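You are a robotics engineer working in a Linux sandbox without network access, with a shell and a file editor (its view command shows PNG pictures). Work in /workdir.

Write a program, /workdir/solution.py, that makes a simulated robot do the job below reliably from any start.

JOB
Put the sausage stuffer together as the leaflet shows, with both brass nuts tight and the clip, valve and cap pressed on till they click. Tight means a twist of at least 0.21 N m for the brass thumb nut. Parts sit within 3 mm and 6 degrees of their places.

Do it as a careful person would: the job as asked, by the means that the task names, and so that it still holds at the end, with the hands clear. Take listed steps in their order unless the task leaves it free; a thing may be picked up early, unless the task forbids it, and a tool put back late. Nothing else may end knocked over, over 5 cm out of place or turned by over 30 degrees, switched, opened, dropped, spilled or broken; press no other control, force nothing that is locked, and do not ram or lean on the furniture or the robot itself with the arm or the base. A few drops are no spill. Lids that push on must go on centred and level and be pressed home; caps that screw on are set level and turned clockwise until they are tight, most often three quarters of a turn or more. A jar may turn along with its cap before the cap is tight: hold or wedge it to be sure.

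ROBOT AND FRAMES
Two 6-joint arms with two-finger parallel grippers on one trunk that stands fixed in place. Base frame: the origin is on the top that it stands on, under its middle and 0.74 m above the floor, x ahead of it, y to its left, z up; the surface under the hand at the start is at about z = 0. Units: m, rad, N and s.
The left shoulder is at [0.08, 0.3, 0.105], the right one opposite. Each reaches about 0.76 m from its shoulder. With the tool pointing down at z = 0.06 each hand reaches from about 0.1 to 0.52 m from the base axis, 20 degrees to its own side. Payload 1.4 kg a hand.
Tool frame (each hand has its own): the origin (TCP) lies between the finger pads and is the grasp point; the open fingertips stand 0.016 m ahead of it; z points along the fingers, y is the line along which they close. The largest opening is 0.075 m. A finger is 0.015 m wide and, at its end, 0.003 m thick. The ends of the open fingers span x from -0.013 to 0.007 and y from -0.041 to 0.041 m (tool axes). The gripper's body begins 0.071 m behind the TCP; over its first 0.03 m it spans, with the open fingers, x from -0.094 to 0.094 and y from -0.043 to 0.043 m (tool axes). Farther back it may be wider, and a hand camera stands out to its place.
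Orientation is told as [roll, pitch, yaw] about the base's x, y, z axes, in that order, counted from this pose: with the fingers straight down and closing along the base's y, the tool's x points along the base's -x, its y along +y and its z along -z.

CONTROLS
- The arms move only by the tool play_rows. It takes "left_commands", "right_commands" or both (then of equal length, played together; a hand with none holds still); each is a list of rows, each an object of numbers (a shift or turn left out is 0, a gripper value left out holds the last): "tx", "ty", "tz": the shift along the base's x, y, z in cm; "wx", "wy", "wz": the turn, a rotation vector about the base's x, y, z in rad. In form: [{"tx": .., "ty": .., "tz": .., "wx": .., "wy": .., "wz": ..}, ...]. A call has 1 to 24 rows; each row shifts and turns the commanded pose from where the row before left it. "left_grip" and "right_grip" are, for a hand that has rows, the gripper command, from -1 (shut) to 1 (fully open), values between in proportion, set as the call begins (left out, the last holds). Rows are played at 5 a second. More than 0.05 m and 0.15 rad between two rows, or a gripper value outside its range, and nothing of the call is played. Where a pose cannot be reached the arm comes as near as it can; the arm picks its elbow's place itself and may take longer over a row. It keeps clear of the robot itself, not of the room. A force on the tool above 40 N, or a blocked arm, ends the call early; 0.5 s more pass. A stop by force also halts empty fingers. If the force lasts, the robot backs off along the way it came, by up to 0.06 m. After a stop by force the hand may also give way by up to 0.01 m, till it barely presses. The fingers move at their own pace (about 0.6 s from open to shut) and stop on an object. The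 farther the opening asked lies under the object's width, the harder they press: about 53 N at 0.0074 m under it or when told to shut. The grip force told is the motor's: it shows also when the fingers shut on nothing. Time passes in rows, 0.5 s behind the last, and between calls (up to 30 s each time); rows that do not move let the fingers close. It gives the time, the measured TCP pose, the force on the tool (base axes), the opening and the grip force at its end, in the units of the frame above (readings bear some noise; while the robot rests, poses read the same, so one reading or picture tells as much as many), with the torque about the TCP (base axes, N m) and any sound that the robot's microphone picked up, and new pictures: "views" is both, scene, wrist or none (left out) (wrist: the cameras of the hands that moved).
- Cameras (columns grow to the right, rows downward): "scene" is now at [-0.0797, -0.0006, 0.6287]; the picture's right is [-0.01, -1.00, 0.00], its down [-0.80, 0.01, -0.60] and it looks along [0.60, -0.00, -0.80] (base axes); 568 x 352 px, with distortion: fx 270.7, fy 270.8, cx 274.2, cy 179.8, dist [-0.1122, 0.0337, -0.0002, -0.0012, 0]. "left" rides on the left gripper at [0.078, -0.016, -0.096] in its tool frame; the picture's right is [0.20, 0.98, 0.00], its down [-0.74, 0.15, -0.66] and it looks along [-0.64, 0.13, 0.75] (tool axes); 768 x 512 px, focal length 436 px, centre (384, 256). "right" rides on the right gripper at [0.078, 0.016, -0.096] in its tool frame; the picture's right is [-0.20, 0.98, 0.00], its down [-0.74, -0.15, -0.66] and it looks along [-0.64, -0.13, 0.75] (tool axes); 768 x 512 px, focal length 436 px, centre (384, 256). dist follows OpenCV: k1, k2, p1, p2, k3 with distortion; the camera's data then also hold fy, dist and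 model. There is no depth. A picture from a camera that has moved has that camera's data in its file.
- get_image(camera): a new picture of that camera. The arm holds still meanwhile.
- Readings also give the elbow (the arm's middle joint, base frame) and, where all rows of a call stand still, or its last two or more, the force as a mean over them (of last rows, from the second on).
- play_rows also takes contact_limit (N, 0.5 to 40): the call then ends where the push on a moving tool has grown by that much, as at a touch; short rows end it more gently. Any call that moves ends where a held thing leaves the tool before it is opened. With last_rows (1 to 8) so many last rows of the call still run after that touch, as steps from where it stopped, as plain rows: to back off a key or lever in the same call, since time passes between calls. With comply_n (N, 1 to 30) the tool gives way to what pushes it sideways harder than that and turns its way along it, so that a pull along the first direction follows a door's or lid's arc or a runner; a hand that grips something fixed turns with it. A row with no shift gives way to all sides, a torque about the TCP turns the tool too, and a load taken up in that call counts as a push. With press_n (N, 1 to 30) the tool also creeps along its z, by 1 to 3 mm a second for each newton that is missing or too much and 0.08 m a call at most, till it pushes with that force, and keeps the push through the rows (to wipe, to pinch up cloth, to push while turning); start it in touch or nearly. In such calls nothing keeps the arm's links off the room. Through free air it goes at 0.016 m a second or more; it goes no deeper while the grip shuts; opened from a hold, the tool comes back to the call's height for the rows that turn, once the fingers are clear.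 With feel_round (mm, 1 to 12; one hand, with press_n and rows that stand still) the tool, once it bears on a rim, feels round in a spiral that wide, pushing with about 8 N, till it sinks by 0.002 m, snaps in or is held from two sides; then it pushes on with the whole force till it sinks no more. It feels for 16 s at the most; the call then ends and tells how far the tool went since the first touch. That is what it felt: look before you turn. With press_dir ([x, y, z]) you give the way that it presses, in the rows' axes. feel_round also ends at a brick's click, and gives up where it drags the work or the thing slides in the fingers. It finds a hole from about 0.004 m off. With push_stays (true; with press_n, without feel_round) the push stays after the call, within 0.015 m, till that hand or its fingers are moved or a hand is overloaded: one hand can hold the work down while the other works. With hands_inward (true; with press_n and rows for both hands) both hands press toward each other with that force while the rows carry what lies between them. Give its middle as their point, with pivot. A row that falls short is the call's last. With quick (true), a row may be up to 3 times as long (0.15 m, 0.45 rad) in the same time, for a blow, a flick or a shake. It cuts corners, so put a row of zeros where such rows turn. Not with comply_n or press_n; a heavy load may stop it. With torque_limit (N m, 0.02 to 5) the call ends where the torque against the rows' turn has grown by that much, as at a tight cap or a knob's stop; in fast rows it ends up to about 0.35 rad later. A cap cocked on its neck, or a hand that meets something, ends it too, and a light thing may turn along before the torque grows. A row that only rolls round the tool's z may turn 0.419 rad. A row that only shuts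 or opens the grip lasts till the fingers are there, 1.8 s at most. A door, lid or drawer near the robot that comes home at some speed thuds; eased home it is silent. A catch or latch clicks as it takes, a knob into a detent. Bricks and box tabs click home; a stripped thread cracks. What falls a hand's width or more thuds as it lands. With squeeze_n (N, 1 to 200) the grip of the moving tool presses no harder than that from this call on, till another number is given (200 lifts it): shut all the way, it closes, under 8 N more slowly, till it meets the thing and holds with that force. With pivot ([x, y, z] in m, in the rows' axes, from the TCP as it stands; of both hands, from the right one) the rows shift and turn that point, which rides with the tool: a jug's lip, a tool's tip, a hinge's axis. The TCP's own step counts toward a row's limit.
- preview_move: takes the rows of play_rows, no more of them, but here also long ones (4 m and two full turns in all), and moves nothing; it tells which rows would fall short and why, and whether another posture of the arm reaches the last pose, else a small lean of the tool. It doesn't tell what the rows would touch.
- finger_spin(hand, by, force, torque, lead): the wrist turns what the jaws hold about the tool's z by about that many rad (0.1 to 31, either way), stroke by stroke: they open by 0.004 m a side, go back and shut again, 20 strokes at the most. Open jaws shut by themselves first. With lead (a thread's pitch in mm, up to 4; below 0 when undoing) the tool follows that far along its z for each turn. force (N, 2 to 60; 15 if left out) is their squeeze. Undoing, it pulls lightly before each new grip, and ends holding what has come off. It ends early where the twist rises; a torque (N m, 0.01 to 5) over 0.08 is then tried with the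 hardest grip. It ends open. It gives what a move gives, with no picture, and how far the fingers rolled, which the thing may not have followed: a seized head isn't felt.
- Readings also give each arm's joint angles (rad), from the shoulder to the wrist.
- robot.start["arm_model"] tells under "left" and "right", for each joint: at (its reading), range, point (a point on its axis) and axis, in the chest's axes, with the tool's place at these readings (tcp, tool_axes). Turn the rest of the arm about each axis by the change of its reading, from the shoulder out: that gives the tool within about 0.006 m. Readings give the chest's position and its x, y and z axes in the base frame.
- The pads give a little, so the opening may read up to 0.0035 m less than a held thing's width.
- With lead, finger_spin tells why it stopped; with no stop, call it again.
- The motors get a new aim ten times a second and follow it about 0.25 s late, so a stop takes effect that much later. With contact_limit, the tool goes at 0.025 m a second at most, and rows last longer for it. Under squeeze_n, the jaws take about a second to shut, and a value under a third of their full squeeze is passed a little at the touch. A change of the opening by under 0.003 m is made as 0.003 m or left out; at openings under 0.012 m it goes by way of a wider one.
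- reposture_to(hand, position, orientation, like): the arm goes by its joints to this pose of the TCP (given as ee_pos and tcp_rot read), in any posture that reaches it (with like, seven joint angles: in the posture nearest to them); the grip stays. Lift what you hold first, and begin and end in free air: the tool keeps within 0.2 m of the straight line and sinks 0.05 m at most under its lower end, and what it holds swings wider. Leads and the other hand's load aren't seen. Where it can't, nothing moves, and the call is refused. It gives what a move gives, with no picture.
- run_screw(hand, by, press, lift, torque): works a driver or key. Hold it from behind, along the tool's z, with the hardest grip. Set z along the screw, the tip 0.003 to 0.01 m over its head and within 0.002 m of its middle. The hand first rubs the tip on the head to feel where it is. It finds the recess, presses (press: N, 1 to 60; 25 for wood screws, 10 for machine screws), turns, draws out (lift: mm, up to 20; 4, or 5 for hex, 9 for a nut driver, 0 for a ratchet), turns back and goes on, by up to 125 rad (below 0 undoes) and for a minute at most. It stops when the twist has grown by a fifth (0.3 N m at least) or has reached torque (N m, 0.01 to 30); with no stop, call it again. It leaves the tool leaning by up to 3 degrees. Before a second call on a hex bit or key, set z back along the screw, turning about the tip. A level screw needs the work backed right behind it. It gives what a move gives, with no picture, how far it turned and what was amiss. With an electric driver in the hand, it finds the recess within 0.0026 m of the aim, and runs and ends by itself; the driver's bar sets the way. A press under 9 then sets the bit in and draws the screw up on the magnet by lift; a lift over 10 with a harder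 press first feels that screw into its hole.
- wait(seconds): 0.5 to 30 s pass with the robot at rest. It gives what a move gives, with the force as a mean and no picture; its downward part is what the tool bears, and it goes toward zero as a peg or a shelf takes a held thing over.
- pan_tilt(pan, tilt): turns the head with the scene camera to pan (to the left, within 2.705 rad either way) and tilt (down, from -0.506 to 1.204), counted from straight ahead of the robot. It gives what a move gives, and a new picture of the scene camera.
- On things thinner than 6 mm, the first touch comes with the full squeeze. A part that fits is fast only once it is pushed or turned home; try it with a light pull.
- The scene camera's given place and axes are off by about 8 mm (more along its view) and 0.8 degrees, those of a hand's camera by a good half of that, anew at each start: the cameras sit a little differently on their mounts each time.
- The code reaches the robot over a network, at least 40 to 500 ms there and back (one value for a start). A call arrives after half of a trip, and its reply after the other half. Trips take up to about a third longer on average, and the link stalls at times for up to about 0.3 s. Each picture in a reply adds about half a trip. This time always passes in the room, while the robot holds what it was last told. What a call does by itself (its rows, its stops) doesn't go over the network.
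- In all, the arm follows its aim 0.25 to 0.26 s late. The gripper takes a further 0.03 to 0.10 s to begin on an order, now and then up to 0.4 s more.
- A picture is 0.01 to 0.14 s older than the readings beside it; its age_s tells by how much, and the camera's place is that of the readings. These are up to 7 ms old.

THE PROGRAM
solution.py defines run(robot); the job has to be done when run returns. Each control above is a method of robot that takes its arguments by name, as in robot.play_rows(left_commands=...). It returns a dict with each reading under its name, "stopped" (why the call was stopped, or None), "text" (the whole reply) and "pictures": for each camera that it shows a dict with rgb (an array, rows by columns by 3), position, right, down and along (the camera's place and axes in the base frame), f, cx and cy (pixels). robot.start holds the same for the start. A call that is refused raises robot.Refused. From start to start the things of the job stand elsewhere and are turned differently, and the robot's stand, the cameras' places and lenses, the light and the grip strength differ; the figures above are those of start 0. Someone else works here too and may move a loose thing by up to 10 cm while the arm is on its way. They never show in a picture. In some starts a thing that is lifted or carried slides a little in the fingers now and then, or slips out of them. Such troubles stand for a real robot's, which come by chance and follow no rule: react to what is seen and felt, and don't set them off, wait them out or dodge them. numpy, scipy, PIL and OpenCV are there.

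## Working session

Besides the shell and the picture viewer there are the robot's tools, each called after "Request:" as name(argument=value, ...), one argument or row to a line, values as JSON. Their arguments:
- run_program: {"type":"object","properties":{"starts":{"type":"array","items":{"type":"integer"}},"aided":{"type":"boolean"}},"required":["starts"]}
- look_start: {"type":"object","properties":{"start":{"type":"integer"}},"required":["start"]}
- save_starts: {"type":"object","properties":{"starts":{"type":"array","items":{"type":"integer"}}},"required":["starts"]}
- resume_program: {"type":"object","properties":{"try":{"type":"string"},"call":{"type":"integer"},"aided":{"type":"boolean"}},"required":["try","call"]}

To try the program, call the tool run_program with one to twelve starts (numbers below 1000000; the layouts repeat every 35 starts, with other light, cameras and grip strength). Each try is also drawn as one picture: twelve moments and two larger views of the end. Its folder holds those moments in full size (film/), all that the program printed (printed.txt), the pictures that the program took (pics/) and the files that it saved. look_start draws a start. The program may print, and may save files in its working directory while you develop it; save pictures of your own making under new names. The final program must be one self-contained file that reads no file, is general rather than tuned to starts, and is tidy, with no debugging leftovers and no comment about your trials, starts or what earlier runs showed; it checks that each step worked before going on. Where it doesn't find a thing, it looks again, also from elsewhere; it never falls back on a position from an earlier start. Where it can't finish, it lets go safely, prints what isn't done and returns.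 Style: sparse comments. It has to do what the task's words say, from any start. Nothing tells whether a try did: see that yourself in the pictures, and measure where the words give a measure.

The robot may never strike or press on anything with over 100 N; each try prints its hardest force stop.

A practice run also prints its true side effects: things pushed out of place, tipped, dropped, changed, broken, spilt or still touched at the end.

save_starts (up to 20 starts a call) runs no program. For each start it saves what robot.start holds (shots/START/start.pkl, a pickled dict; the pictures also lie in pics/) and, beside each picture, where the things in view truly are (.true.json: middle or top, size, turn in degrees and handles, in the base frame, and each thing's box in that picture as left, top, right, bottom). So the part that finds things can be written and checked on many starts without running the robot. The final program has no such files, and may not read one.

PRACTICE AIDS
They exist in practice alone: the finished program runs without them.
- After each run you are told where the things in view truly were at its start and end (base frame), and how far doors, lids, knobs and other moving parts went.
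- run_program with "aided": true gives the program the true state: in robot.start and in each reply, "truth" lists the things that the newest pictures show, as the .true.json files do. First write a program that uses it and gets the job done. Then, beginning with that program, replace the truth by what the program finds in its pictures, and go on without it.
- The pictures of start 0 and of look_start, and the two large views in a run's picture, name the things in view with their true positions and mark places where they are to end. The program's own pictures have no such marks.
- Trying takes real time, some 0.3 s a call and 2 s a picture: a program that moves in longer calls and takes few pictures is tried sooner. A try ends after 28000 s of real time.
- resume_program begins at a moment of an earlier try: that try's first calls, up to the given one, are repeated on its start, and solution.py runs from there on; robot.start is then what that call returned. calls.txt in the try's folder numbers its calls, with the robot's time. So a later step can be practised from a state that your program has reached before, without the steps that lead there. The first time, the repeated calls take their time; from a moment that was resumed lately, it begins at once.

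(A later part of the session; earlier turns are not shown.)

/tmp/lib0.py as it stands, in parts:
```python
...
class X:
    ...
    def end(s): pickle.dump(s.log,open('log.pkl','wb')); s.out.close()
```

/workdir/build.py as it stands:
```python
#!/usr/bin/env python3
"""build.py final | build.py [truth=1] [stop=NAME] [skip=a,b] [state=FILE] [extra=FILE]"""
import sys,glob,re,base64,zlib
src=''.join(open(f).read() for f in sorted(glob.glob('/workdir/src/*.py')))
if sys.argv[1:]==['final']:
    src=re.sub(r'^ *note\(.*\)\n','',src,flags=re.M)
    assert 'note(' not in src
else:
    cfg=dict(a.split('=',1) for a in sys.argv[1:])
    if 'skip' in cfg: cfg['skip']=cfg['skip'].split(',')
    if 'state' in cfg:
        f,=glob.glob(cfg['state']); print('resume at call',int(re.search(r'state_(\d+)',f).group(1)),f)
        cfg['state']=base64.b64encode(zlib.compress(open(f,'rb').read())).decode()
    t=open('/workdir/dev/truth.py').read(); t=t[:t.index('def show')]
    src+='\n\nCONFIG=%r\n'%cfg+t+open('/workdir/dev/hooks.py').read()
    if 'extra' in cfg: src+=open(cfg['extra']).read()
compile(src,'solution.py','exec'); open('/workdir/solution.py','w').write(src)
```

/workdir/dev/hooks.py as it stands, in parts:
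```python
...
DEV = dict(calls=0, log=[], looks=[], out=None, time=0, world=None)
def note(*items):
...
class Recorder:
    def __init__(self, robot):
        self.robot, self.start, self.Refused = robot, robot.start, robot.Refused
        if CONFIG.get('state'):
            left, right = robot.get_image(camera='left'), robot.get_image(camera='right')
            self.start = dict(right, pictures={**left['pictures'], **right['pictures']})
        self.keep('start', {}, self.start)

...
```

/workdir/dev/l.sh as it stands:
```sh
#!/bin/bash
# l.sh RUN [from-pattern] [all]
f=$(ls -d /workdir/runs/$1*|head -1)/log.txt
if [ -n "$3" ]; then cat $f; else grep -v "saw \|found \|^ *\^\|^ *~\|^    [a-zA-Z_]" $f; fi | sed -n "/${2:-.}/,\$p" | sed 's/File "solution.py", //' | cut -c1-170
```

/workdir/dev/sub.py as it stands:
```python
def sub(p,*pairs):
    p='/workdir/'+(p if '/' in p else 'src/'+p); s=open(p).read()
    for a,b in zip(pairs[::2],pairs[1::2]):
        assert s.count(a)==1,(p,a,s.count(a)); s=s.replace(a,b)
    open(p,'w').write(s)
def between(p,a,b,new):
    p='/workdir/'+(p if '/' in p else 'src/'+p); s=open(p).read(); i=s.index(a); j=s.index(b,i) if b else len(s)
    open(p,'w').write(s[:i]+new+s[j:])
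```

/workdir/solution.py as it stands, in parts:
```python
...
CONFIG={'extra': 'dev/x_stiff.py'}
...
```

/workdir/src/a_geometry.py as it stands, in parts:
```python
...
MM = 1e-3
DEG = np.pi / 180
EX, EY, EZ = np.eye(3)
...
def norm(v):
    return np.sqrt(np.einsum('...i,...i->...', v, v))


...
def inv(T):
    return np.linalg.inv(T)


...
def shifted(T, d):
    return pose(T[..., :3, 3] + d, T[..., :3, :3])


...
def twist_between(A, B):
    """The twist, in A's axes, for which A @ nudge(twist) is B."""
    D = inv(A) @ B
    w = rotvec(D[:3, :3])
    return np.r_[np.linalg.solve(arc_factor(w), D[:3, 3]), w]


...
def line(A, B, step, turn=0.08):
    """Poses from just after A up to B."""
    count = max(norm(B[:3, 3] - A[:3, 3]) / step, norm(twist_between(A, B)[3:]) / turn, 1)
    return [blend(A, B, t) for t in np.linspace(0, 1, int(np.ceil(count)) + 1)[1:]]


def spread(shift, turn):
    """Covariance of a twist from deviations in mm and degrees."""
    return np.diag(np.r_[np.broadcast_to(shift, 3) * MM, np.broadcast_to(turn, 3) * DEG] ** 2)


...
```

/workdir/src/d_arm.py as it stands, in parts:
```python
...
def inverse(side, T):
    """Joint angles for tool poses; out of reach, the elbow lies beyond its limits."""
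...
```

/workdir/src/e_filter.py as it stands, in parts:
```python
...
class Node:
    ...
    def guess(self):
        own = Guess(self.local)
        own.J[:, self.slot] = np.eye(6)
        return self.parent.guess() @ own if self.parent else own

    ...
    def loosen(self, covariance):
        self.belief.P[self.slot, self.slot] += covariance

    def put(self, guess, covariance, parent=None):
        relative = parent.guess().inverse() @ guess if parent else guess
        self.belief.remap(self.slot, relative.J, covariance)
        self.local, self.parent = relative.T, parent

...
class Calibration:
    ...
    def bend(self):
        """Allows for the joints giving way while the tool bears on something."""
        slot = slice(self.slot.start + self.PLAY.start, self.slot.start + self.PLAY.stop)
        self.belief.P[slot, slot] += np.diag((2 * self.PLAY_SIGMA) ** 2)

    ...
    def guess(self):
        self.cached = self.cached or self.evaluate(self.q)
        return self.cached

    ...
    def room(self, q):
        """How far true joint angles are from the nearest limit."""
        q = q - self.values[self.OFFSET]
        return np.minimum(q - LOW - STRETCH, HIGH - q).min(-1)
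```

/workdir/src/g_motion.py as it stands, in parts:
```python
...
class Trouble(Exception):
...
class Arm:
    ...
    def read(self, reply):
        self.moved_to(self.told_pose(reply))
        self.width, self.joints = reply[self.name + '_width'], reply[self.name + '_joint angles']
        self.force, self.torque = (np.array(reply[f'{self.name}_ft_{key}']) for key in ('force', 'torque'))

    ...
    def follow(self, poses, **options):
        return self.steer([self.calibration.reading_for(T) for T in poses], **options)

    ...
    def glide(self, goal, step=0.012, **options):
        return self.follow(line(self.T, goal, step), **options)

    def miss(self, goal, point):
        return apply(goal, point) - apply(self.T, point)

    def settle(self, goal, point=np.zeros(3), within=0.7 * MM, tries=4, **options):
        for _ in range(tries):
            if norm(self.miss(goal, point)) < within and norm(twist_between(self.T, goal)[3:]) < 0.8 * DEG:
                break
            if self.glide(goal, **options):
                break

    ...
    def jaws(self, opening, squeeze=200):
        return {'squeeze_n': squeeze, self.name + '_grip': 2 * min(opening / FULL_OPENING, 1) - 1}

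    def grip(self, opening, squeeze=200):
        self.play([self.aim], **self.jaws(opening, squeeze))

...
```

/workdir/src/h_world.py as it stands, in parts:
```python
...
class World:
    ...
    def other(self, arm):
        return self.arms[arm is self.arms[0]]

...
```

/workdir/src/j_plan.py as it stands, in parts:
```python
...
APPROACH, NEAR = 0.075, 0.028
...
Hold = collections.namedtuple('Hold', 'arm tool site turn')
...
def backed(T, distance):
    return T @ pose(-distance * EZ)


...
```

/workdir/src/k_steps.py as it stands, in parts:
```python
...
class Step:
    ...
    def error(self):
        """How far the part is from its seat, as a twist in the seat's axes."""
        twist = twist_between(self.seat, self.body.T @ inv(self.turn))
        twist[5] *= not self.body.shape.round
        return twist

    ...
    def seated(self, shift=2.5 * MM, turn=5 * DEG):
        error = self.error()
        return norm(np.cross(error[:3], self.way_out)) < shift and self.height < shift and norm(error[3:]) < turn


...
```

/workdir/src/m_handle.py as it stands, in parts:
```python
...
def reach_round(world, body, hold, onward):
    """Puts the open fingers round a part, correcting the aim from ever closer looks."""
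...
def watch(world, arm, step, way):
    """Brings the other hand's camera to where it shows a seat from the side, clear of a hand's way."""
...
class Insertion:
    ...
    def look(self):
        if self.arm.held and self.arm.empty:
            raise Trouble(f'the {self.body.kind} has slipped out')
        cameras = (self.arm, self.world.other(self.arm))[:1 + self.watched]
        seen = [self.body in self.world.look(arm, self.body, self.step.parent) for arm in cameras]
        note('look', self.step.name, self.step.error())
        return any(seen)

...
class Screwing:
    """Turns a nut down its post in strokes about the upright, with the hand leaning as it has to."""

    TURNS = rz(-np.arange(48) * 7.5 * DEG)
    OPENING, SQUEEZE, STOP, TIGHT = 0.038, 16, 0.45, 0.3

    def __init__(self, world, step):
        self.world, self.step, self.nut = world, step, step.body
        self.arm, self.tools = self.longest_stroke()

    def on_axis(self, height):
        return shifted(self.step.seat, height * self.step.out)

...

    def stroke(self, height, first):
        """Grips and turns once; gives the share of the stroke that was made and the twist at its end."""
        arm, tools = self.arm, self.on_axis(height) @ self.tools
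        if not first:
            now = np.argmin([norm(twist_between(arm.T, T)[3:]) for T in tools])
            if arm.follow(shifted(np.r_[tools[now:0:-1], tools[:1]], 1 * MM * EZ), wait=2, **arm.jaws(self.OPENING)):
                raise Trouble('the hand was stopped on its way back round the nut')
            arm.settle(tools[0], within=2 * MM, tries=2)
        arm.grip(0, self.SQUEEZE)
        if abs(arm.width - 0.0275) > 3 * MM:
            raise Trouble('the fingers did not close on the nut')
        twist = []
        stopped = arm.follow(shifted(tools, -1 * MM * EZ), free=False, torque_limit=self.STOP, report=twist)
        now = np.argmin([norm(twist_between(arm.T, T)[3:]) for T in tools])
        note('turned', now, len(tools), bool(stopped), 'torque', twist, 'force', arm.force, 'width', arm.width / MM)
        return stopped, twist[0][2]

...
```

Request:
resume_program(
  try="019_start12",
  call=467,
  aided=true,
)

```text
start 12: the program crashed; ended at 801 s after 2 calls; force stops 1, the hardest at 41 N; side effects: none; picture: runs/021_start12/film.png
truly, at the start (base frame, m): stuffer frame middle [0.345, 0.057, 0.086], turned -89.0 degrees; drip pan middle [0.388, 0.44, 0.007], turned -89.0 degrees; filled barrel middle [0.425, 0.221, 0.048], turned -92.0 degrees; stuffing horn middle [0.271, 0.289, 0.012], turned -89.0 degrees; piston middle [0.481, 0.39, 0.018], turned -8.0 degrees; gear yoke middle [0.286, -0.17, 0.023], turned -19.0 degrees; toothed rod middle [0.444, -0.099, 0.075], turned -83.0 degrees; crank middle [0.207, -0.305, 0.01], turned 164.0 degrees; horn clip middle [0.315, 0.374, 0.009], turned 25.0 degrees; air valve middle [0.377, -0.269, 0.007], turned -173.0 degrees; brass thumb nut middle [0.322,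 -0.311, 0.009], turned 77.0 degrees; brass thumb nut middle [0.451, -0.192, 0.019], turned -19.0 degrees; rod cap middle [0.491, -0.253, 0.021], turned 58.0 degrees; parts board middle [0.457, -0.203, 0.017], turned -83.0 degrees; drying arm middle [0.398, -0.497, 0.019], turned -90.0 degrees; drying arm middle [0.438, -0.497, 0.019], turned -90.0 degrees
truly, at the end (base frame, m): stuffer frame middle [0.345, 0.057, 0.086], turned -89.0 degrees; drip pan middle [0.274, 0.056, 0.022], turned 90.0 degrees; filled barrel middle [0.383, 0.058, 0.063], turned -87.0 degrees; stuffing horn middle [0.302, 0.054, 0.037], turned -87.0 degrees; piston middle [0.39, 0.059, 0.106], turned -80.0 degrees; gear yoke middle [0.367, 0.058, 0.168], turned -89.0 degrees; toothed rod middle [0.444, -0.099, 0.075], turned -83.0 degrees; crank middle [0.207, -0.305, 0.01], turned 164.0 degrees; horn clip middle [0.342, 0.056, 0.056], turned 92.0 degrees; air valve middle [0.394, 0.034, 0.112], turned -178.0 degrees; brass thumb nut middle [0.451, -0.192, 0.019], turned -19.0 degrees; leaflet middle [0.63, 0.075, 0.133], turned -90.0 degrees; parts board middle [0.457, -0.203, 0.017], turned -83.0 degrees; broccoli rabe bundle middle [0.323, 0.555, 0.026], turned -20.0 degrees; broccoli rabe bundle middle [0.253, 0.555, 0.026], turned -90.0 degrees; broccoli rabe bundle middle [0.393, 0.555, 0.026], turned 50.0 degrees
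KeyError: 'left_tcp_rot'
calls 0 robot 0s real 2s cpu 1s MB 93
Traceback (most recent call last):
  File "solution.py", line 2342, in run
    checkpoint(DEV['world'], 'end')
    ~~~~~~~~~~^^^^^^^^^^^^^^^^^^^^^
  File "solution.py", line 2222, in checkpoint
    pickle.dump(snapshot(world), open('state_%04d_%s.pkl' % (DEV['calls'], name.replace(' ', '_')), 'wb'))
                ~~~~~~~~^^^^^^^
  File "solution.py", line 2210, in snapshot
    state = dict(P=world.belief.P, calls=DEV['calls'], relief=world.relief, head=world.head.local, arms=[], bodies=[])
                   ^^^^^^^^^^^^
AttributeError: 'NoneType' object has no attribute 'belief'
```

```bash
cd /workdir; sed -i 's/self.start = dict(right, pictures/self.start = dict(robot.start, pictures/' dev/hooks.py; ./build.py truth=1 strokes=40 setbacks=3 "stop=second nut" "state=runs/019_start12/state_0467_first_nut.pkl"
```

```text
resume at call 467 runs/019_start12/state_0467_first_nut.pkl
```

Request:
resume_program(
  try="019_start12",
  call=467,
  aided=true,
)

```text
start 12: the program ran to its end; ended at 883 s after 56 calls; force stops 0; side effects: none; picture: runs/022_start12/film.png
truly, at the start (base frame, m): stuffer frame middle [0.345, 0.057, 0.086], turned -89.0 degrees; drip pan middle [0.388, 0.44, 0.007], turned -89.0 degrees; filled barrel middle [0.425, 0.221, 0.048], turned -92.0 degrees; stuffing horn middle [0.271, 0.289, 0.012], turned -89.0 degrees; piston middle [0.481, 0.39, 0.018], turned -8.0 degrees; gear yoke middle [0.286, -0.17, 0.023], turned -19.0 degrees; toothed rod middle [0.444, -0.099, 0.075], turned -83.0 degrees; crank middle [0.207, -0.305, 0.01], turned 164.0 degrees; horn clip middle [0.315, 0.374, 0.009], turned 25.0 degrees; air valve middle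 [0.377, -0.269, 0.007], turned -173.0 degrees; brass thumb nut middle [0.322, -0.311, 0.009], turned 77.0 degrees; brass thumb nut middle [0.451, -0.192, 0.019], turned -19.0 degrees; rod cap middle [0.491, -0.253, 0.021], turned 58.0 degrees; parts board middle [0.457, -0.203, 0.017], turned -83.0 degrees; drying arm middle [0.398, -0.497, 0.019], turned -90.0 degrees; drying arm middle [0.438, -0.497, 0.019], turned -90.0 degrees
truly, at the end (base frame, m): stuffer frame middle [0.345, 0.057, 0.086], turned -89.0 degrees; drip pan middle [0.274, 0.056, 0.022], turned 90.0 degrees; filled barrel middle [0.383, 0.058, 0.063], turned -87.0 degrees; stuffing horn middle [0.302, 0.054, 0.037], turned -87.0 degrees; piston middle [0.39, 0.059, 0.106], turned -80.0 degrees; gear yoke middle [0.367, 0.058, 0.168], turned -89.0 degrees; toothed rod middle [0.444, -0.099, 0.075], turned -83.0 degrees; crank middle [0.207, -0.305, 0.01], turned 164.0 degrees; horn clip middle [0.342, 0.056, 0.056], turned 92.0 degrees; air valve middle [0.394, 0.035, 0.112], turned -178.0 degrees; brass thumb nut middle [0.388, 0.128, 0.172], turned 120.0 degrees; brass thumb nut middle [0.451, -0.192, 0.019], turned -19.0 degrees; rod cap middle [0.491, -0.253, 0.021], turned 58.0 degrees; broccoli rabe bundle middle [0.323, 0.555, 0.026], turned -20.0 degrees; broccoli rabe bundle middle [0.393, 0.555, 0.026], turned 50.0 degrees; broccoli rabe bundle middle [0.253, 0.555, 0.026], turned -90.0 degrees
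<run_path>.Trouble: a pose is out of reach
calls 523 robot 883s real 116s cpu 10s MB 250
```

```bash
cd /workdir; dev/l.sh 022_start12 | grep -v MISSED
```

```text
#469 800s ===== first nut
#469 800s move nut right False
#474 812s pick nut [0.1 0.0 -0.2 | 0.0 -0.0 -0.0] opening 41.40
#476 814s pick nut [0.3 -0.3 -0.3 | 0.0 0.0 -0.0] opening 41.40
#478 818s at grasp [ 0.97 -0.13 -0.56]
#479 820s width 27.00 27.40
#494 846s look first nut [1.9 0.4 22.0 | -0.5 -0.8 -0.0]
#497 848s look first nut [-1.4 0.7 20.3 | 0.1 0.3 -0.0]
#498 851s    reply: stopped in row 3 (right hand): the force on the tool changed by as much as was asked
#501 852s look first nut [-1.5 1.4 16.6 | 0.7 1.0 -0.0]
#501 852s probe True in by 1.12
#505 856s look first nut [-0.3 0.1 27.1 | 0.5 0.5 0.0]
#508 859s look first nut [-1.8 1.0 21.5 | 0.5 0.6 0.0]
#509 862s    reply: stopped in row 4 (right hand): the force on the tool changed by as much as was asked
#512 863s look first nut [-2.2 -1.0 14.6 | -1.3 2.9 0.0]
#512 863s probe True in by 3.06
#513 866s    reply: stopped in row 7 (right hand): the force on the tool changed by as much as was asked
#516 867s look first nut [1.2 -1.0 7.2 | -2.6 -2.2 -0.0]
#516 867s slid True
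#520 873s look first nut [0.4 -1.0 7.9 | -1.4 -0.7 -0.0]
#520 873s stroke option left -50.00 17 1.47
#520 873s stroke option left -40.00 19 1.11
#520 873s stroke option left -30.00 17 1.04
#520 873s stroke option left -20.00 13 0.84
#520 873s stroke option left 20.00 1 0.41
#520 873s stroke option left 30.00 3 0.69
#520 873s stroke option left 40.00 3 1.11
#520 873s stroke option right -50.00 3 1.47
#520 873s stroke option right -40.00 3 1.11
#523 883s TROUBLE a pose is out of reach
#523 883s stroke option left -50.00 17 1.47
#523 883s stroke option left -40.00 19 1.11
#523 883s stroke option left -30.00 17 1.04
#523 883s stroke option left -20.00 13 0.84
#523 883s stroke option left 20.00 1 0.41
#523 883s stroke option left 30.00 3 0.69
#523 883s stroke option left 40.00 3 1.11
#523 883s stroke option right -50.00 3 1.47
#523 883s stroke option right -40.00 3 1.11
#523 883s TROUBLE a pose is out of reach
#523 883s stroke option left -50.00 17 1.47
#523 883s stroke option left -40.00 19 1.11
#523 883s stroke option left -30.00 17 1.04
#523 883s stroke option left -20.00 13 0.84
#523 883s stroke option left 20.00 1 0.41
#523 883s stroke option left 30.00 3 0.69
#523 883s stroke option left 40.00 3 1.11
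#523 883s stroke option right -50.00 3 1.47
#523 883s stroke option right -40.00 3 1.11
#523 883s TROUBLE a pose is out of reach
#523 883s Traceback (most recent call last):
  line 2334, in run
  line 2149, in run
  line 2309, in do_step
  line 2128, in do_step
  line 2108, in advance
  line 2049, in run
  line 1766, in reach_round
  line 1675, in travel
  line 1295, in plan_path
  line 935, in within_limits
<run_path>.Trouble: a pose is out of reach
```

```bash
cd /workdir; cat > /tmp/e.py <<'EOF'
exec(open('/workdir/dev/sub.py').read())
between('m_handle.py','    def stroke(self',None,'''    def progress(self, tools):
        return np.argmin([norm(twist_between(self.arm.T, T)[3:]) for T in tools])

    def swing_to(self, index):
        """Takes the open fingers round the nut to a pose of the stroke."""
        arm, tools = self.arm, self.on_axis(max(self.step.height, 0)) @ self.tools
        way = np.linspace(self.progress(tools), index, abs(self.progress(tools) - index) + 1).astype(int)
        if arm.follow(shifted(tools[way], 1 * MM * EZ), wait=3, **arm.jaws(self.OPENING)):
            raise Trouble('the hand was stopped on its way round the nut')
        arm.settle(tools[index], within=2 * MM, tries=2)

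    def stroke(self):
        """Grips and turns once; gives whether the turn was stopped, and the twist at its end."""
        arm, tools = self.arm, self.on_axis(max(self.step.height, 0)) @ self.tools
        self.swing_to(0)
        arm.grip(0, self.SQUEEZE)
        if abs(arm.width - 0.0275) > 3 * MM:
            raise Trouble('the fingers did not close on the nut')
        twist = []
        stopped = arm.follow(shifted(tools, -1 * MM * EZ), free=False, torque_limit=self.STOP, report=twist)
        note('turned', self.progress(tools), len(tools), bool(stopped), 'torque', twist, 'force', arm.force, 'width', arm.width / MM)
        return stopped, twist[0][2]

    def run(self):
        world, arm, step = self.world, self.arm, self.step
        door = arm.calibration.room(inverse(arm.side, backed(step.seat @ self.tools, APPROACH))).argmax()
        self.nut.put(step.parent.guess() @ (inv(step.parent.T) @ self.on_axis(step.height)), spread(0.5, 0.5), step.parent)
        reach_round(world, self.nut, Hold(arm, self.tools[door], self.nut.shape.sites[0], np.eye(4)), 0 * EZ)
        watched = watch(world, arm, step, self.on_axis(0) @ self.tools[::2])
        tight = 0
        for count in range(int(CONFIG.get('strokes', 60))):
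            stopped, twist = self.stroke()
            if count % 2 or stopped or CONFIG:
                self.nut.loosen(spread((0.1, 0.1, 0.7), 0.1))
                arm.calibration.bend()
                world.look(world.other(arm) if watched else arm, self.nut, step.parent)
                note('look', step.error(), [t['centre'] + [t['yaw']] for t in DEV['reply'].get('truth', []) if 'nut' in t['name']][:1])
            tight = tight + 1 if twist > self.TIGHT and step.height < 2.5 * MM else 0
            if tight == 3:
                break
        self.swing_to(door)
        arm.glide(backed(arm.T, 0.04), 0.006)
        return tight >= 2 or CONFIG
''')
EOF
python3 /tmp/e.py; ./build.py truth=1 strokes=26 setbacks=2 "stop=second nut" "state=runs/019_start12/state_0467_first_nut.pkl"
```

```text
resume at call 467 runs/019_start12/state_0467_first_nut.pkl
```

Request:
resume_program(
  try="019_start12",
  call=467,
  aided=true,
)

```text
start 12: the program ran to its end; ended at 1300 s after 201 calls; force stops 0; side effects: none; picture: runs/023_start12/film.png
truly, at the start (base frame, m): stuffer frame middle [0.345, 0.057, 0.086], turned -89.0 degrees; drip pan middle [0.388, 0.44, 0.007], turned -89.0 degrees; filled barrel middle [0.425, 0.221, 0.048], turned -92.0 degrees; stuffing horn middle [0.271, 0.289, 0.012], turned -89.0 degrees; piston middle [0.481, 0.39, 0.018], turned -8.0 degrees; gear yoke middle [0.286, -0.17, 0.023], turned -19.0 degrees; toothed rod middle [0.444, -0.099, 0.075], turned -83.0 degrees; crank middle [0.207, -0.305, 0.01], turned 164.0 degrees; horn clip middle [0.315, 0.374, 0.009], turned 25.0 degrees; air valve middle [0.377, -0.269, 0.007], turned -173.0 degrees; brass thumb nut middle [0.322, -0.311,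 0.009], turned 77.0 degrees; brass thumb nut middle [0.451, -0.192, 0.019], turned -19.0 degrees; rod cap middle [0.491, -0.253, 0.021], turned 58.0 degrees; parts board middle [0.457, -0.203, 0.017], turned -83.0 degrees; drying arm middle [0.398, -0.497, 0.019], turned -90.0 degrees; drying arm middle [0.438, -0.497, 0.019], turned -90.0 degrees
truly, at the end (base frame, m): stuffer frame middle [0.345, 0.057, 0.086], turned -89.0 degrees; filled barrel middle [0.383, 0.058, 0.063], turned -87.0 degrees; piston middle [0.39, 0.059, 0.106], turned -80.0 degrees; gear yoke middle [0.366, 0.058, 0.168], turned -88.0 degrees; toothed rod middle [0.444, -0.099, 0.075], turned -83.0 degrees; crank middle [0.207, -0.305, 0.01], turned 164.0 degrees; air valve middle [0.394, 0.035, 0.112], turned -178.0 degrees; brass thumb nut middle [0.388, 0.128, 0.164], turned 129.0 degrees; brass thumb nut middle [0.451, -0.192, 0.019], turned -19.0 degrees; rod cap middle [0.491, -0.253, 0.021], turned 58.0 degrees; leaflet middle [0.63, 0.075, 0.133], turned -90.0 degrees; parts board middle [0.457, -0.203, 0.017], turned -83.0 degrees
calls 668 robot 1300s real 747s cpu 22s MB 261
```

```bash
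cd /workdir; dev/l.sh 023_start12 "stroke option" | grep -v "MISSED\|stroke option"
```

```text
#524 883s pick nut [0.0 -0.3 -0.0 | 0.0 0.0 -0.0] opening 47.40
#526 886s pick nut [0.2 -0.1 -0.2 | 0.0 0.1 -0.0] opening 47.40
#528 890s at grasp [ 0.47 -0.45 -0.15]
#536 914s turned 18 19 False torque [array([0.09, 0.02, 0.08])] force [-5.1 -1.4  0.8] width 26.70
#537 914s look [0.1 -0.0 7.6 | -0.1 0.0 -0.0] [[0.388, 0.128, 0.171, 8.0]]
#541 928s turned 18 19 False torque [array([0.08, 0.04, 0.06])] force [-4.7  0.8  3.8] width 27.50
#542 928s look [0.2 0.0 7.2 | -0.2 0.0 0.0] [[0.388, 0.128, 0.171, -125.0]]
#547 944s turned 18 19 False torque [array([0.13, 0.05, 0.07])] force [-0.6  0.1  3.9] width 26.70
#548 944s look [0.2 0.0 6.7 | -0.2 -0.0 0.0] [[0.388, 0.128, 0.17, 100.0]]
#552 958s turned 18 19 False torque [array([0.01, 0.08, 0.08])] force [-4.4  0.2  3.6] width 27.00
#553 958s look [0.3 0.0 6.3 | -0.2 -0.0 0.0] [[0.388, 0.128, 0.17, -23.0]]
#557 972s turned 18 19 False torque [array([0.09, 0.02, 0.06])] force [-3.6  0.7  5. ] width 27.30
#558 972s look [0.3 0.0 5.9 | -0.2 -0.0 0.0] [[0.388, 0.128, 0.169, -156.0]]
#562 988s turned 18 19 False torque [array([0.1 , 0.06, 0.09])] force [-5.   0.6  2.9] width 26.70
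#563 988s look [0.3 0.0 5.4 | -0.2 -0.1 0.0] [[0.388, 0.128, 0.169, 70.0]]
#568 1005s turned 18 19 False torque [array([0.03, 0.1 , 0.04])] force [-5.7  0.   0.6] width 27.30
#569 1005s look [0.4 0.1 5.0 | -0.2 -0.1 0.0] [[0.388, 0.128, 0.168, -62.0]]
#573 1019s turned 18 19 False torque [array([ 0.07, -0.03,  0.05])] force [-4.2  0.4  4.3] width 26.70
#574 1019s look [0.4 0.0 4.5 | -0.3 -0.1 0.0] [[0.388, 0.128, 0.168, 160.0]]
#578 1033s turned 18 19 False torque [array([0.06, 0.07, 0.1 ])] force [-4.   0.3  3.2] width 27.00
#579 1033s look [0.5 0.1 4.1 | -0.3 -0.1 0.0] [[0.388, 0.128, 0.167, 37.0]]
#583 1047s turned 18 19 False torque [array([0.07, 0.07, 0.08])] force [-5.1  0.9  3.5] width 27.30
#584 1047s look [0.5 0.0 3.6 | -0.3 -0.1 0.0] [[0.388, 0.128, 0.167, -96.0]]
#588 1062s turned 18 19 False torque [array([0.07, 0.04, 0.08])] force [-3.1  0.7  2.9] width 26.70
#589 1062s look [0.5 0.0 3.1 | -0.3 -0.1 0.0] [[0.388, 0.128, 0.166, 130.0]]
#593 1077s turned 18 19 False torque [array([0.04, 0.07, 0.1 ])] force [-4.4  0.7  2.7] width 27.30
#594 1077s look [0.5 0.0 2.7 | -0.3 -0.2 0.0] [[0.388, 0.128, 0.166, -2.0]]
#598 1093s turned 18 19 False torque [array([ 0.06, -0.08,  0.08])] force [-3.8  1.   3.7] width 26.70
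#599 1093s look [0.6 0.0 2.3 | -0.3 -0.2 0.0] [[0.388, 0.128, 0.166, -140.0]]
#603 1107s turned 18 19 False torque [array([0.06, 0.07, 0.1 ])] force [-2.3  0.3  4.9] width 26.70
#604 1107s look [0.6 -0.0 1.8 | -0.3 -0.2 0.0] [[0.388, 0.128, 0.165, 97.0]]
#608 1121s turned 18 19 False torque [array([0.08, 0.  , 0.09])] force [-4.1  0.7  5.4] width 27.30
#609 1121s look [0.6 -0.0 1.4 | -0.3 -0.2 0.0] [[0.388, 0.128, 0.165, -35.0]]
#613 1136s turned 18 19 False torque [array([ 0.  , -0.1 ,  0.05])] force [-5.3  0.4  1.6] width 27.00
#614 1136s look [0.6 -0.0 1.0 | -0.4 -0.2 0.0] [[0.388, 0.128, 0.164, -170.0]]
#618 1152s turned 18 19 False torque [array([-0.06,  0.02,  0.13])] force [-5.5 -2.7 -0.3] width 26.70
#619 1152s look [0.6 -0.1 0.7 | -0.3 -0.2 0.0] [[0.388, 0.128, 0.164, 131.0]]
#623 1166s    reply: stopped in row 15 (left hand): the held thing left the tool; the commanded pose is now the measured one
#624 1167s turned 13 19 True torque [array([-0.07,  0.01,  0.02])] force [-4.5  1.1 -3.8] width 0.60
#625 1167s look [0.6 -0.1 0.7 | -0.4 -0.3 0.0] [[0.388, 0.128, 0.164, 130.0]]
#630 1182s turned 18 19 False torque [array([ 0.12, -0.02,  0.16])] force [-6.6 -0.2  0.7] width 26.70
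#631 1182s look [0.6 -0.1 0.8 | -0.4 -0.3 0.0] [[0.388, 0.128, 0.164, 130.0]]
#635 1199s turned 18 19 False torque [array([ 0.16, -0.1 ,  0.24])] force [-4.9 -1.3 -0.1] width 27.00
#636 1199s look [0.7 -0.1 0.8 | -0.4 -0.3 0.0] [[0.388, 0.128, 0.164, 130.0]]
#640 1214s turned 18 19 False torque [array([0.17, 0.05, 0.17])] force [ 3.6 -3.9  2.2] width 26.70
#641 1214s look [0.7 -0.1 0.8 | -0.4 -0.3 0.0] [[0.388, 0.128, 0.164, 130.0]]
#645 1229s    reply: stopped in row 20 (left hand): the held thing left the tool; the commanded pose is now the measured one
#646 1230s turned 18 19 True torque [array([-0.01,  0.04,  0.05])] force [-5.6  0.2 -3.7] width 0.00
#647 1230s look [0.7 -0.1 0.8 | -0.4 -0.3 0.0] [[0.388, 0.128, 0.164, 130.0]]
#650 1245s turned 18 19 False torque [array([ 0.11, -0.1 ,  0.23])] force [-6.7 -1.8  0.7] width 26.70
#651 1245s look [0.7 -0.2 0.8 | -0.5 -0.3 0.0] [[0.388, 0.128, 0.164, 130.0]]
#655 1261s    reply: stopped in row 19 (left hand): the held thing left the tool; the commanded pose is now the measured one
#656 1262s turned 18 19 True torque [array([-0.06,  0.02,  0.  ])] force [-0.2  0.2  1.6] width 0.00
#657 1262s look [0.7 -0.2 0.8 | -0.5 -0.3 0.0] [[0.388, 0.128, 0.164, 130.0]]
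#661 1277s turned 18 19 False torque [array([ 0.13, -0.07,  0.18])] force [-6.  -1.5 -0.9] width 26.70
#662 1277s look [0.7 -0.2 0.8 | -0.5 -0.3 0.0] [[0.388, 0.128, 0.164, 129.0]]
#665 1293s turned 18 19 False torque [array([ 0.12, -0.03,  0.21])] force [-5.5 -0.8  0.2] width 26.70
#666 1293s look [0.7 -0.2 0.7 | -0.5 -0.3 0.0] [[0.388, 0.128, 0.164, 129.0]]
```

```bash
cd /workdir; cat > /tmp/e.py <<'EOF'
exec(open('/workdir/dev/sub.py').read())
sub('m_handle.py',"OPENING, SQUEEZE, STOP, TIGHT = 0.038, 16, 0.45, 0.3","OPENING, TWIST = 0.038, 0.36",
"wait=3, **arm.jaws(self.OPENING)):","wait=2, rest=1, **arm.jaws(self.OPENING)):",
"arm.settle(tools[index], within=2 * MM, tries=2)","if norm(arm.miss(tools[index], np.zeros(3))) > 2.5 * MM:\n            arm.settle(tools[index], within=2 * MM, tries=2)")
between('m_handle.py','    def stroke(self','    def run(self):\n        world, arm, step = self.world, self.arm, self.step\n        door','''    def stroke(self, slowly):
        """Grips and turns once; gives whether the nut stood against the full twist."""
        arm, tools = self.arm, self.on_axis(max(self.step.height, 0) - 0.5 * MM) @ self.tools
        self.swing_to(0)
        arm.grip(0)
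        if abs(arm.width - 0.0275) > 3 * MM:
            raise Trouble('the fingers did not close on the nut')
        if slowly:
            tools = [T for A, B in zip(tools[:4], tools[1:]) for T in line(A, B, 1, 2 * DEG)]
        twist = []
        stopped = arm.follow(tools, free=False, rest=0, torque_limit=self.TWIST, report=twist)
        note('turned', self.progress(tools), len(tools), 'torque', twist, 'force', arm.force, 'width', arm.width / MM)
        return 'torque' in stopped if stopped else arm.torque @ self.step.out > self.TWIST

''')
between('m_handle.py','        tight = 0\n',None,'''        firm = 0
        for count in range(int(CONFIG.get('strokes', 70))):
            firm = firm + 1 if self.stroke(firm > 0) else 0
            if count % 3 == 2 or firm:
                self.nut.loosen(spread((0.1, 0.1, 1), 0.1))
                arm.calibration.bend()
                world.look(world.other(arm) if watched else arm, self.nut, step.parent)
                note('look', step.error(), [t['centre'] + [t['yaw']] for t in DEV['reply'].get('truth', []) if 'nut' in t['name']])
            if firm == 3:
                break
        self.swing_to(door)
        arm.glide(backed(arm.T, 0.04), 0.006)
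        return firm == 3 and step.seated()
''')
EOF
python3 /tmp/e.py; ./build.py truth=1 strokes=30 setbacks=2 "state=runs/019_start12/state_0467_first_nut.pkl"
```

```text
resume at call 467 runs/019_start12/state_0467_first_nut.pkl
```

Request:
resume_program(
  try="019_start12",
  call=467,
  aided=true,
)

```text
start 12: the program ran to its end; ended at 1408 s after 295 calls; force stops 0; side effects: none; picture: runs/024_start12/film.png
truly, at the start (base frame, m): stuffer frame middle [0.345, 0.057, 0.086], turned -89.0 degrees; drip pan middle [0.388, 0.44, 0.007], turned -89.0 degrees; filled barrel middle [0.425, 0.221, 0.048], turned -92.0 degrees; stuffing horn middle [0.271, 0.289, 0.012], turned -89.0 degrees; piston middle [0.481, 0.39, 0.018], turned -8.0 degrees; gear yoke middle [0.286, -0.17, 0.023], turned -19.0 degrees; toothed rod middle [0.444, -0.099, 0.075], turned -83.0 degrees; crank middle [0.207, -0.305, 0.01], turned 164.0 degrees; horn clip middle [0.315, 0.374, 0.009], turned 25.0 degrees; air valve middle [0.377, -0.269, 0.007], turned -173.0 degrees; brass thumb nut middle [0.322, -0.311, 0.009], turned 77.0 degrees; brass thumb nut middle [0.451, -0.192, 0.019], turned -19.0 degrees; rod cap middle [0.491, -0.253, 0.021], turned 58.0 degrees; parts board middle [0.457, -0.203, 0.017], turned -83.0 degrees; drying arm middle [0.398, -0.497, 0.019], turned -90.0 degrees; drying arm middle [0.438, -0.497, 0.019], turned -90.0 degrees
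truly, at the end (base frame, m): stuffer frame middle [0.345, 0.057, 0.086], turned -89.0 degrees; drip pan middle [0.274, 0.056, 0.022], turned 90.0 degrees; filled barrel middle [0.383, 0.058, 0.063], turned -87.0 degrees; stuffing horn middle [0.302, 0.054, 0.037], turned -87.0 degrees; piston middle [0.39, 0.059, 0.106], turned -80.0 degrees; gear yoke middle [0.367, 0.058, 0.168], turned -89.0 degrees; toothed rod middle [0.444, -0.099, 0.075], turned -83.0 degrees; crank middle [0.207, -0.305, 0.01], turned 164.0 degrees; horn clip middle [0.342, 0.056, 0.056], turned 92.0 degrees; air valve middle [0.394, 0.035, 0.112], turned -178.0 degrees; brass thumb nut middle [0.388, 0.128, 0.164], turned 135.0 degrees; brass thumb nut middle [0.391, -0.012, 0.169], turned 150.0 degrees; rod cap middle [0.491, -0.253, 0.021], turned 58.0 degrees; parts board middle [0.457, -0.203, 0.017], turned -83.0 degrees; leaflet middle [0.63, 0.075, 0.133], turned -90.0 degrees
<run_path>.Trouble: a pose is out of reach
calls 753 robot 1408s real 951s cpu 27s MB 267
```

```bash
cd /workdir; dev/l.sh 024_start12 "stroke option" | grep -v "MISSED\|stroke option\|turned 1[5-9] 1[5-9] torque .*0.[01].*\])\] force"
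```

```text
#525 883s pick nut [-0.1 -0.2 -0.0 | -0.0 0.1 0.0] opening 47.40
#527 886s pick nut [0.0 -0.1 -0.2 | 0.0 0.1 -0.0] opening 47.40
#530 892s at grasp [-0.07 -0.31 -0.06]
#545 937s    reply: stopped in row 12 (left hand): the torque grew by the amount asked; the commanded pose is now the measured one
#546 938s turned 9 19 torque [array([ 0.19,  0.09, -0.1 ])] force [-3.8  2.9 -9.9] width 26.40
#547 938s look [0.1 -0.1 7.0 | -0.1 0.1 -0.0] [[0.388, 0.128, 0.17, -164.0], [0.451, -0.192, 0.019, -19.0]]
#559 973s    reply: stopped in row 17 (left hand): the torque grew by the amount asked; the commanded pose is now the measured one
#560 974s turned 14 19 torque [array([ 0.16, -0.14, -0.05])] force [-5.3  0.9  0.9] width 27.00
#561 974s look [0.1 -0.2 5.8 | -0.1 0.1 -0.0] [[0.388, 0.128, 0.169, -67.0], [0.451, -0.192, 0.019, -19.0]]
#567 997s    reply: stopped in row 19 (left hand): the torque grew by the amount asked; the commanded pose is now the measured one
#569 998s look [0.1 -0.3 5.2 | -0.0 0.1 -0.0] [[0.388, 0.128, 0.169, 131.0], [0.451, -0.192, 0.019, -19.0]]
#573 1011s look [0.1 -0.3 5.2 | -0.0 0.1 -0.0] [[0.388, 0.128, 0.169, 101.0], [0.451, -0.192, 0.019, -19.0]]
#583 1044s look [0.1 -0.4 3.7 | -0.0 0.1 -0.0] [[0.388, 0.128, 0.167, 60.0], [0.451, -0.192, 0.019, -19.0]]
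#586 1055s    reply: stopped in row 8 (left hand): the torque grew by the amount asked; the commanded pose is now the measured one
#587 1056s turned 5 19 torque [array([ 0.17,  0.01, -0.05])] force [-3.8  2.  -0.2] width 26.40
#588 1056s look [0.1 -0.4 3.7 | -0.0 0.0 -0.0] [[0.388, 0.128, 0.167, 18.0], [0.451, -0.192, 0.019, -19.0]]
#591 1065s turned 14 16 torque [array([0.06, 0.14, 0.09])] force [ 0.  -3.2  6.6] width 26.70
#595 1076s look [0.1 -0.4 2.9 | -0.0 0.0 -0.0] [[0.388, 0.128, 0.167, -143.0], [0.451, -0.192, 0.019, -19.0]]
#605 1112s look [0.1 -0.4 1.6 | -0.0 0.0 -0.0] [[0.388, 0.128, 0.165, 177.0], [0.451, -0.192, 0.019, -19.0]]
#608 1121s    reply: stopped in row 4 (left hand): the torque grew by the amount asked; the commanded pose is now the measured one
#609 1122s turned 1 19 torque [array([ 0.26,  0.21, -0.05])] force [ 3.9 -5.3  6. ] width 26.40
#610 1122s look [0.1 -0.4 1.6 | -0.0 0.0 -0.0] [[0.388, 0.128, 0.165, 165.0], [0.451, -0.192, 0.019, -19.0]]
#616 1137s    reply: stopped in row 7 (left hand): the torque grew by the amount asked; the commanded pose is now the measured one
#617 1138s turned 4 19 torque [array([ 0.28,  0.25, -0.1 ])] force [-3.5  3.2  0.1] width 26.70
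#618 1138s look [0.1 -0.4 1.6 | -0.0 0.0 -0.0] [[0.388, 0.128, 0.165, 108.0], [0.451, -0.192, 0.019, -19.0]]
#621 1146s turned 14 16 torque [array([-0.05, -0.08,  0.1 ])] force [-1.1 -3.8  6.7] width 26.40
#628 1169s look [0.1 -0.4 0.2 | -0.0 0.0 0.0] [[0.388, 0.128, 0.164, 171.0], [0.451, -0.192, 0.019, -19.0]]
#634 1191s    reply: stopped in row 4 (left hand): the torque grew by the amount asked; the commanded pose is now the measured one
#635 1192s turned 1 19 torque [array([ 0.09,  0.06, -0.5 ])] force [-0.8  1.7 -0.3] width 26.40
#636 1192s look [0.1 -0.4 0.2 | -0.0 0.0 0.0] [[0.388, 0.128, 0.164, 135.0], [0.451, -0.192, 0.019, -19.0]]
#639 1198s    reply: stopped in row 5 (left hand): the torque grew by the amount asked; the commanded pose is now the measured one
#640 1199s turned 2 16 torque [array([-0.2 , -0.22, -0.34])] force [-0.4  1.5 -0.4] width 26.40
#641 1199s look [0.1 -0.4 0.2 | -0.0 0.0 0.0] [[0.388, 0.128, 0.164, 135.0], [0.451, -0.192, 0.019, -19.0]]
#644 1205s    reply: stopped in row 5 (left hand): the torque grew by the amount asked; the commanded pose is now the measured one
#645 1206s turned 2 16 torque [array([-0.19, -0.22, -0.17])] force [-3.9  4.   0.7] width 26.40
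#646 1206s look [0.1 -0.4 0.2 | -0.0 0.0 0.0] [[0.388, 0.128, 0.164, 135.0], [0.451, -0.192, 0.019, -19.0]]
#648 1213s ===== second nut
#648 1213s move nut right False
#654 1226s pick nut [0.0 0.1 -0.0 | -0.0 0.0 0.0] opening 41.40
#657 1230s pick nut [0.3 -0.2 -0.2 | -0.0 -0.0 0.0] opening 41.40
#659 1234s at grasp [ 0.51  0.62 -0.21]
#660 1236s width 26.10 27.40
#674 1255s look second nut [-1.5 -0.1 25.6 | -0.1 0.4 0.0]
#677 1258s look second nut [-0.5 -1.3 18.7 | -0.4 0.0 0.0]
#680 1261s look second nut [-0.7 -0.6 10.4 | -0.4 -0.1 0.0]
#680 1261s probe False in by 7.34
#681 1264s    reply: stopped in row 6 (right hand): the force on the tool changed by as much as was asked
#684 1265s look second nut [-0.4 -0.0 11.6 | 0.7 -0.5 -0.0]
#684 1265s slid True
#688 1270s look second nut [-0.1 -0.5 7.9 | -0.4 -0.2 -0.0]
#694 1281s pick nut [0.2 0.3 -0.0 | -0.0 0.0 0.0] opening 47.40
#696 1283s pick nut [0.3 0.6 -0.2 | -0.0 0.0 0.0] opening 47.40
#699 1289s at grasp [-0.27 -0.73  0.38]
#706 1305s    reply: right hand out of reach, approached as far as the arm can: row 15 (row 15: the arm would meet the other arm; short by 0.0 m and 0.07 rad)
#706 1305s turned 13 15 torque [array([-0.06, -0.04,  0.11])] force [-3.3 -4.2  0.3] width 26.70
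#709 1315s    reply: right hand out of reach, approached as far as the arm can: row 15 (row 15: the arm would meet the other arm; short by 0.0 m and 0.052 rad)
#709 1315s turned 12 15 torque [array([0.27, 0.21, 0.09])] force [-1.2 -5.6 -0.9] width 27.00
#713 1327s    reply: right hand out of reach, approached as far as the arm can: row 15 (row 15: the arm would meet the other arm; short by 0.001 m and 0.105 rad)
#713 1327s turned 13 15 torque [array([0.22, 0.14, 0.11])] force [-1.8 -4.8 -7.1] width 26.70
#714 1327s look [-0.7 0.2 7.9 | -0.1 0.0 -0.0] [[0.388, 0.128, 0.164, 135.0], [0.391, -0.012, 0.171, 137.0]]
#717 1338s    reply: right hand out of reach, approached as far as the arm can: row 16 (row 16: the arm would meet the other arm; short by 0.001 m and 0.122 rad)
#717 1338s turned 13 15 torque [array([0.39, 0.25, 0.13])] force [ 0.7 -4.9 -3.1] width 26.70
#722 1350s    reply: right hand out of reach, approached as far as the arm can: row 14 (row 14: the arm would meet the other arm; short by 0.001 m and 0.122 rad)
#722 1350s turned 12 15 torque [array([0.45, 0.17, 0.11])] force [ 0.2 -5.1 -6.1] width 26.70
#727 1364s    reply: right hand out of reach, approached as far as the arm can: row 16 (row 16: the arm would meet the other arm; short by 0.001 m and 0.087 rad)
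#727 1364s turned 13 15 torque [array([0.06, 0.13, 0.15])] force [  4.6  -2.2 -15.2] width 26.70
#728 1364s look [-0.7 0.2 7.2 | -0.2 0.0 -0.0] [[0.388, 0.128, 0.164, 135.0], [0.391, -0.012, 0.17, -124.0]]
#733 1376s    reply: right hand out of reach, approached as far as the arm can: row 15 (row 15: the arm would meet the other arm; short by 0.001 m and 0.087 rad)
#733 1376s turned 13 15 torque [array([0.09, 0.07, 0.19])] force [  2.4  -3.  -11.4] width 27.00
#734 1378s    reply: right hand out of reach, approached as far as the arm can: row 3 (row 3: the arm would meet the other arm; short by 0.004 m and 0.017 rad)
#734 1378s TROUBLE the hand was stopped on its way round the nut
#735 1380s    reply: right hand out of reach, approached as far as the arm can: row 1 (row 1: the arm would meet the other arm; short by 0.007 m and 0.0 rad)
#742 1390s pick nut [1.6 -0.2 -0.2 | 0.0 -0.1 -0.0] opening 47.40
#744 1393s pick nut [1.8 0.4 -0.2 | -0.0 -0.0 0.0] opening 47.40
#749 1401s at grasp [-2.55  0.01 -0.66]
#753 1408s    reply: right hand would fall short: row 8 (row 8: the arm would meet the other arm; short by 0.001 m and 0.07 rad; no clear posture reaches the last pose fr
#753 1408s barred right right hand would fall short: row 8 (row 8: the arm would meet the other arm; short by 0.001 m and 0.07 rad; no clear posture reaches the last pose
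#753 1408s TROUBLE a pose is out of reach
#753 1408s Traceback (most recent call last):
  line 2342, in run
  line 2157, in run
  line 2317, in do_step
  line 2136, in do_step
  line 2116, in advance
  line 2059, in run
  line 1869, in watch
  line 1676, in travel
  line 1006, in allowed
  line 935, in within_limits
<run_path>.Trouble: a pose is out of reach
```

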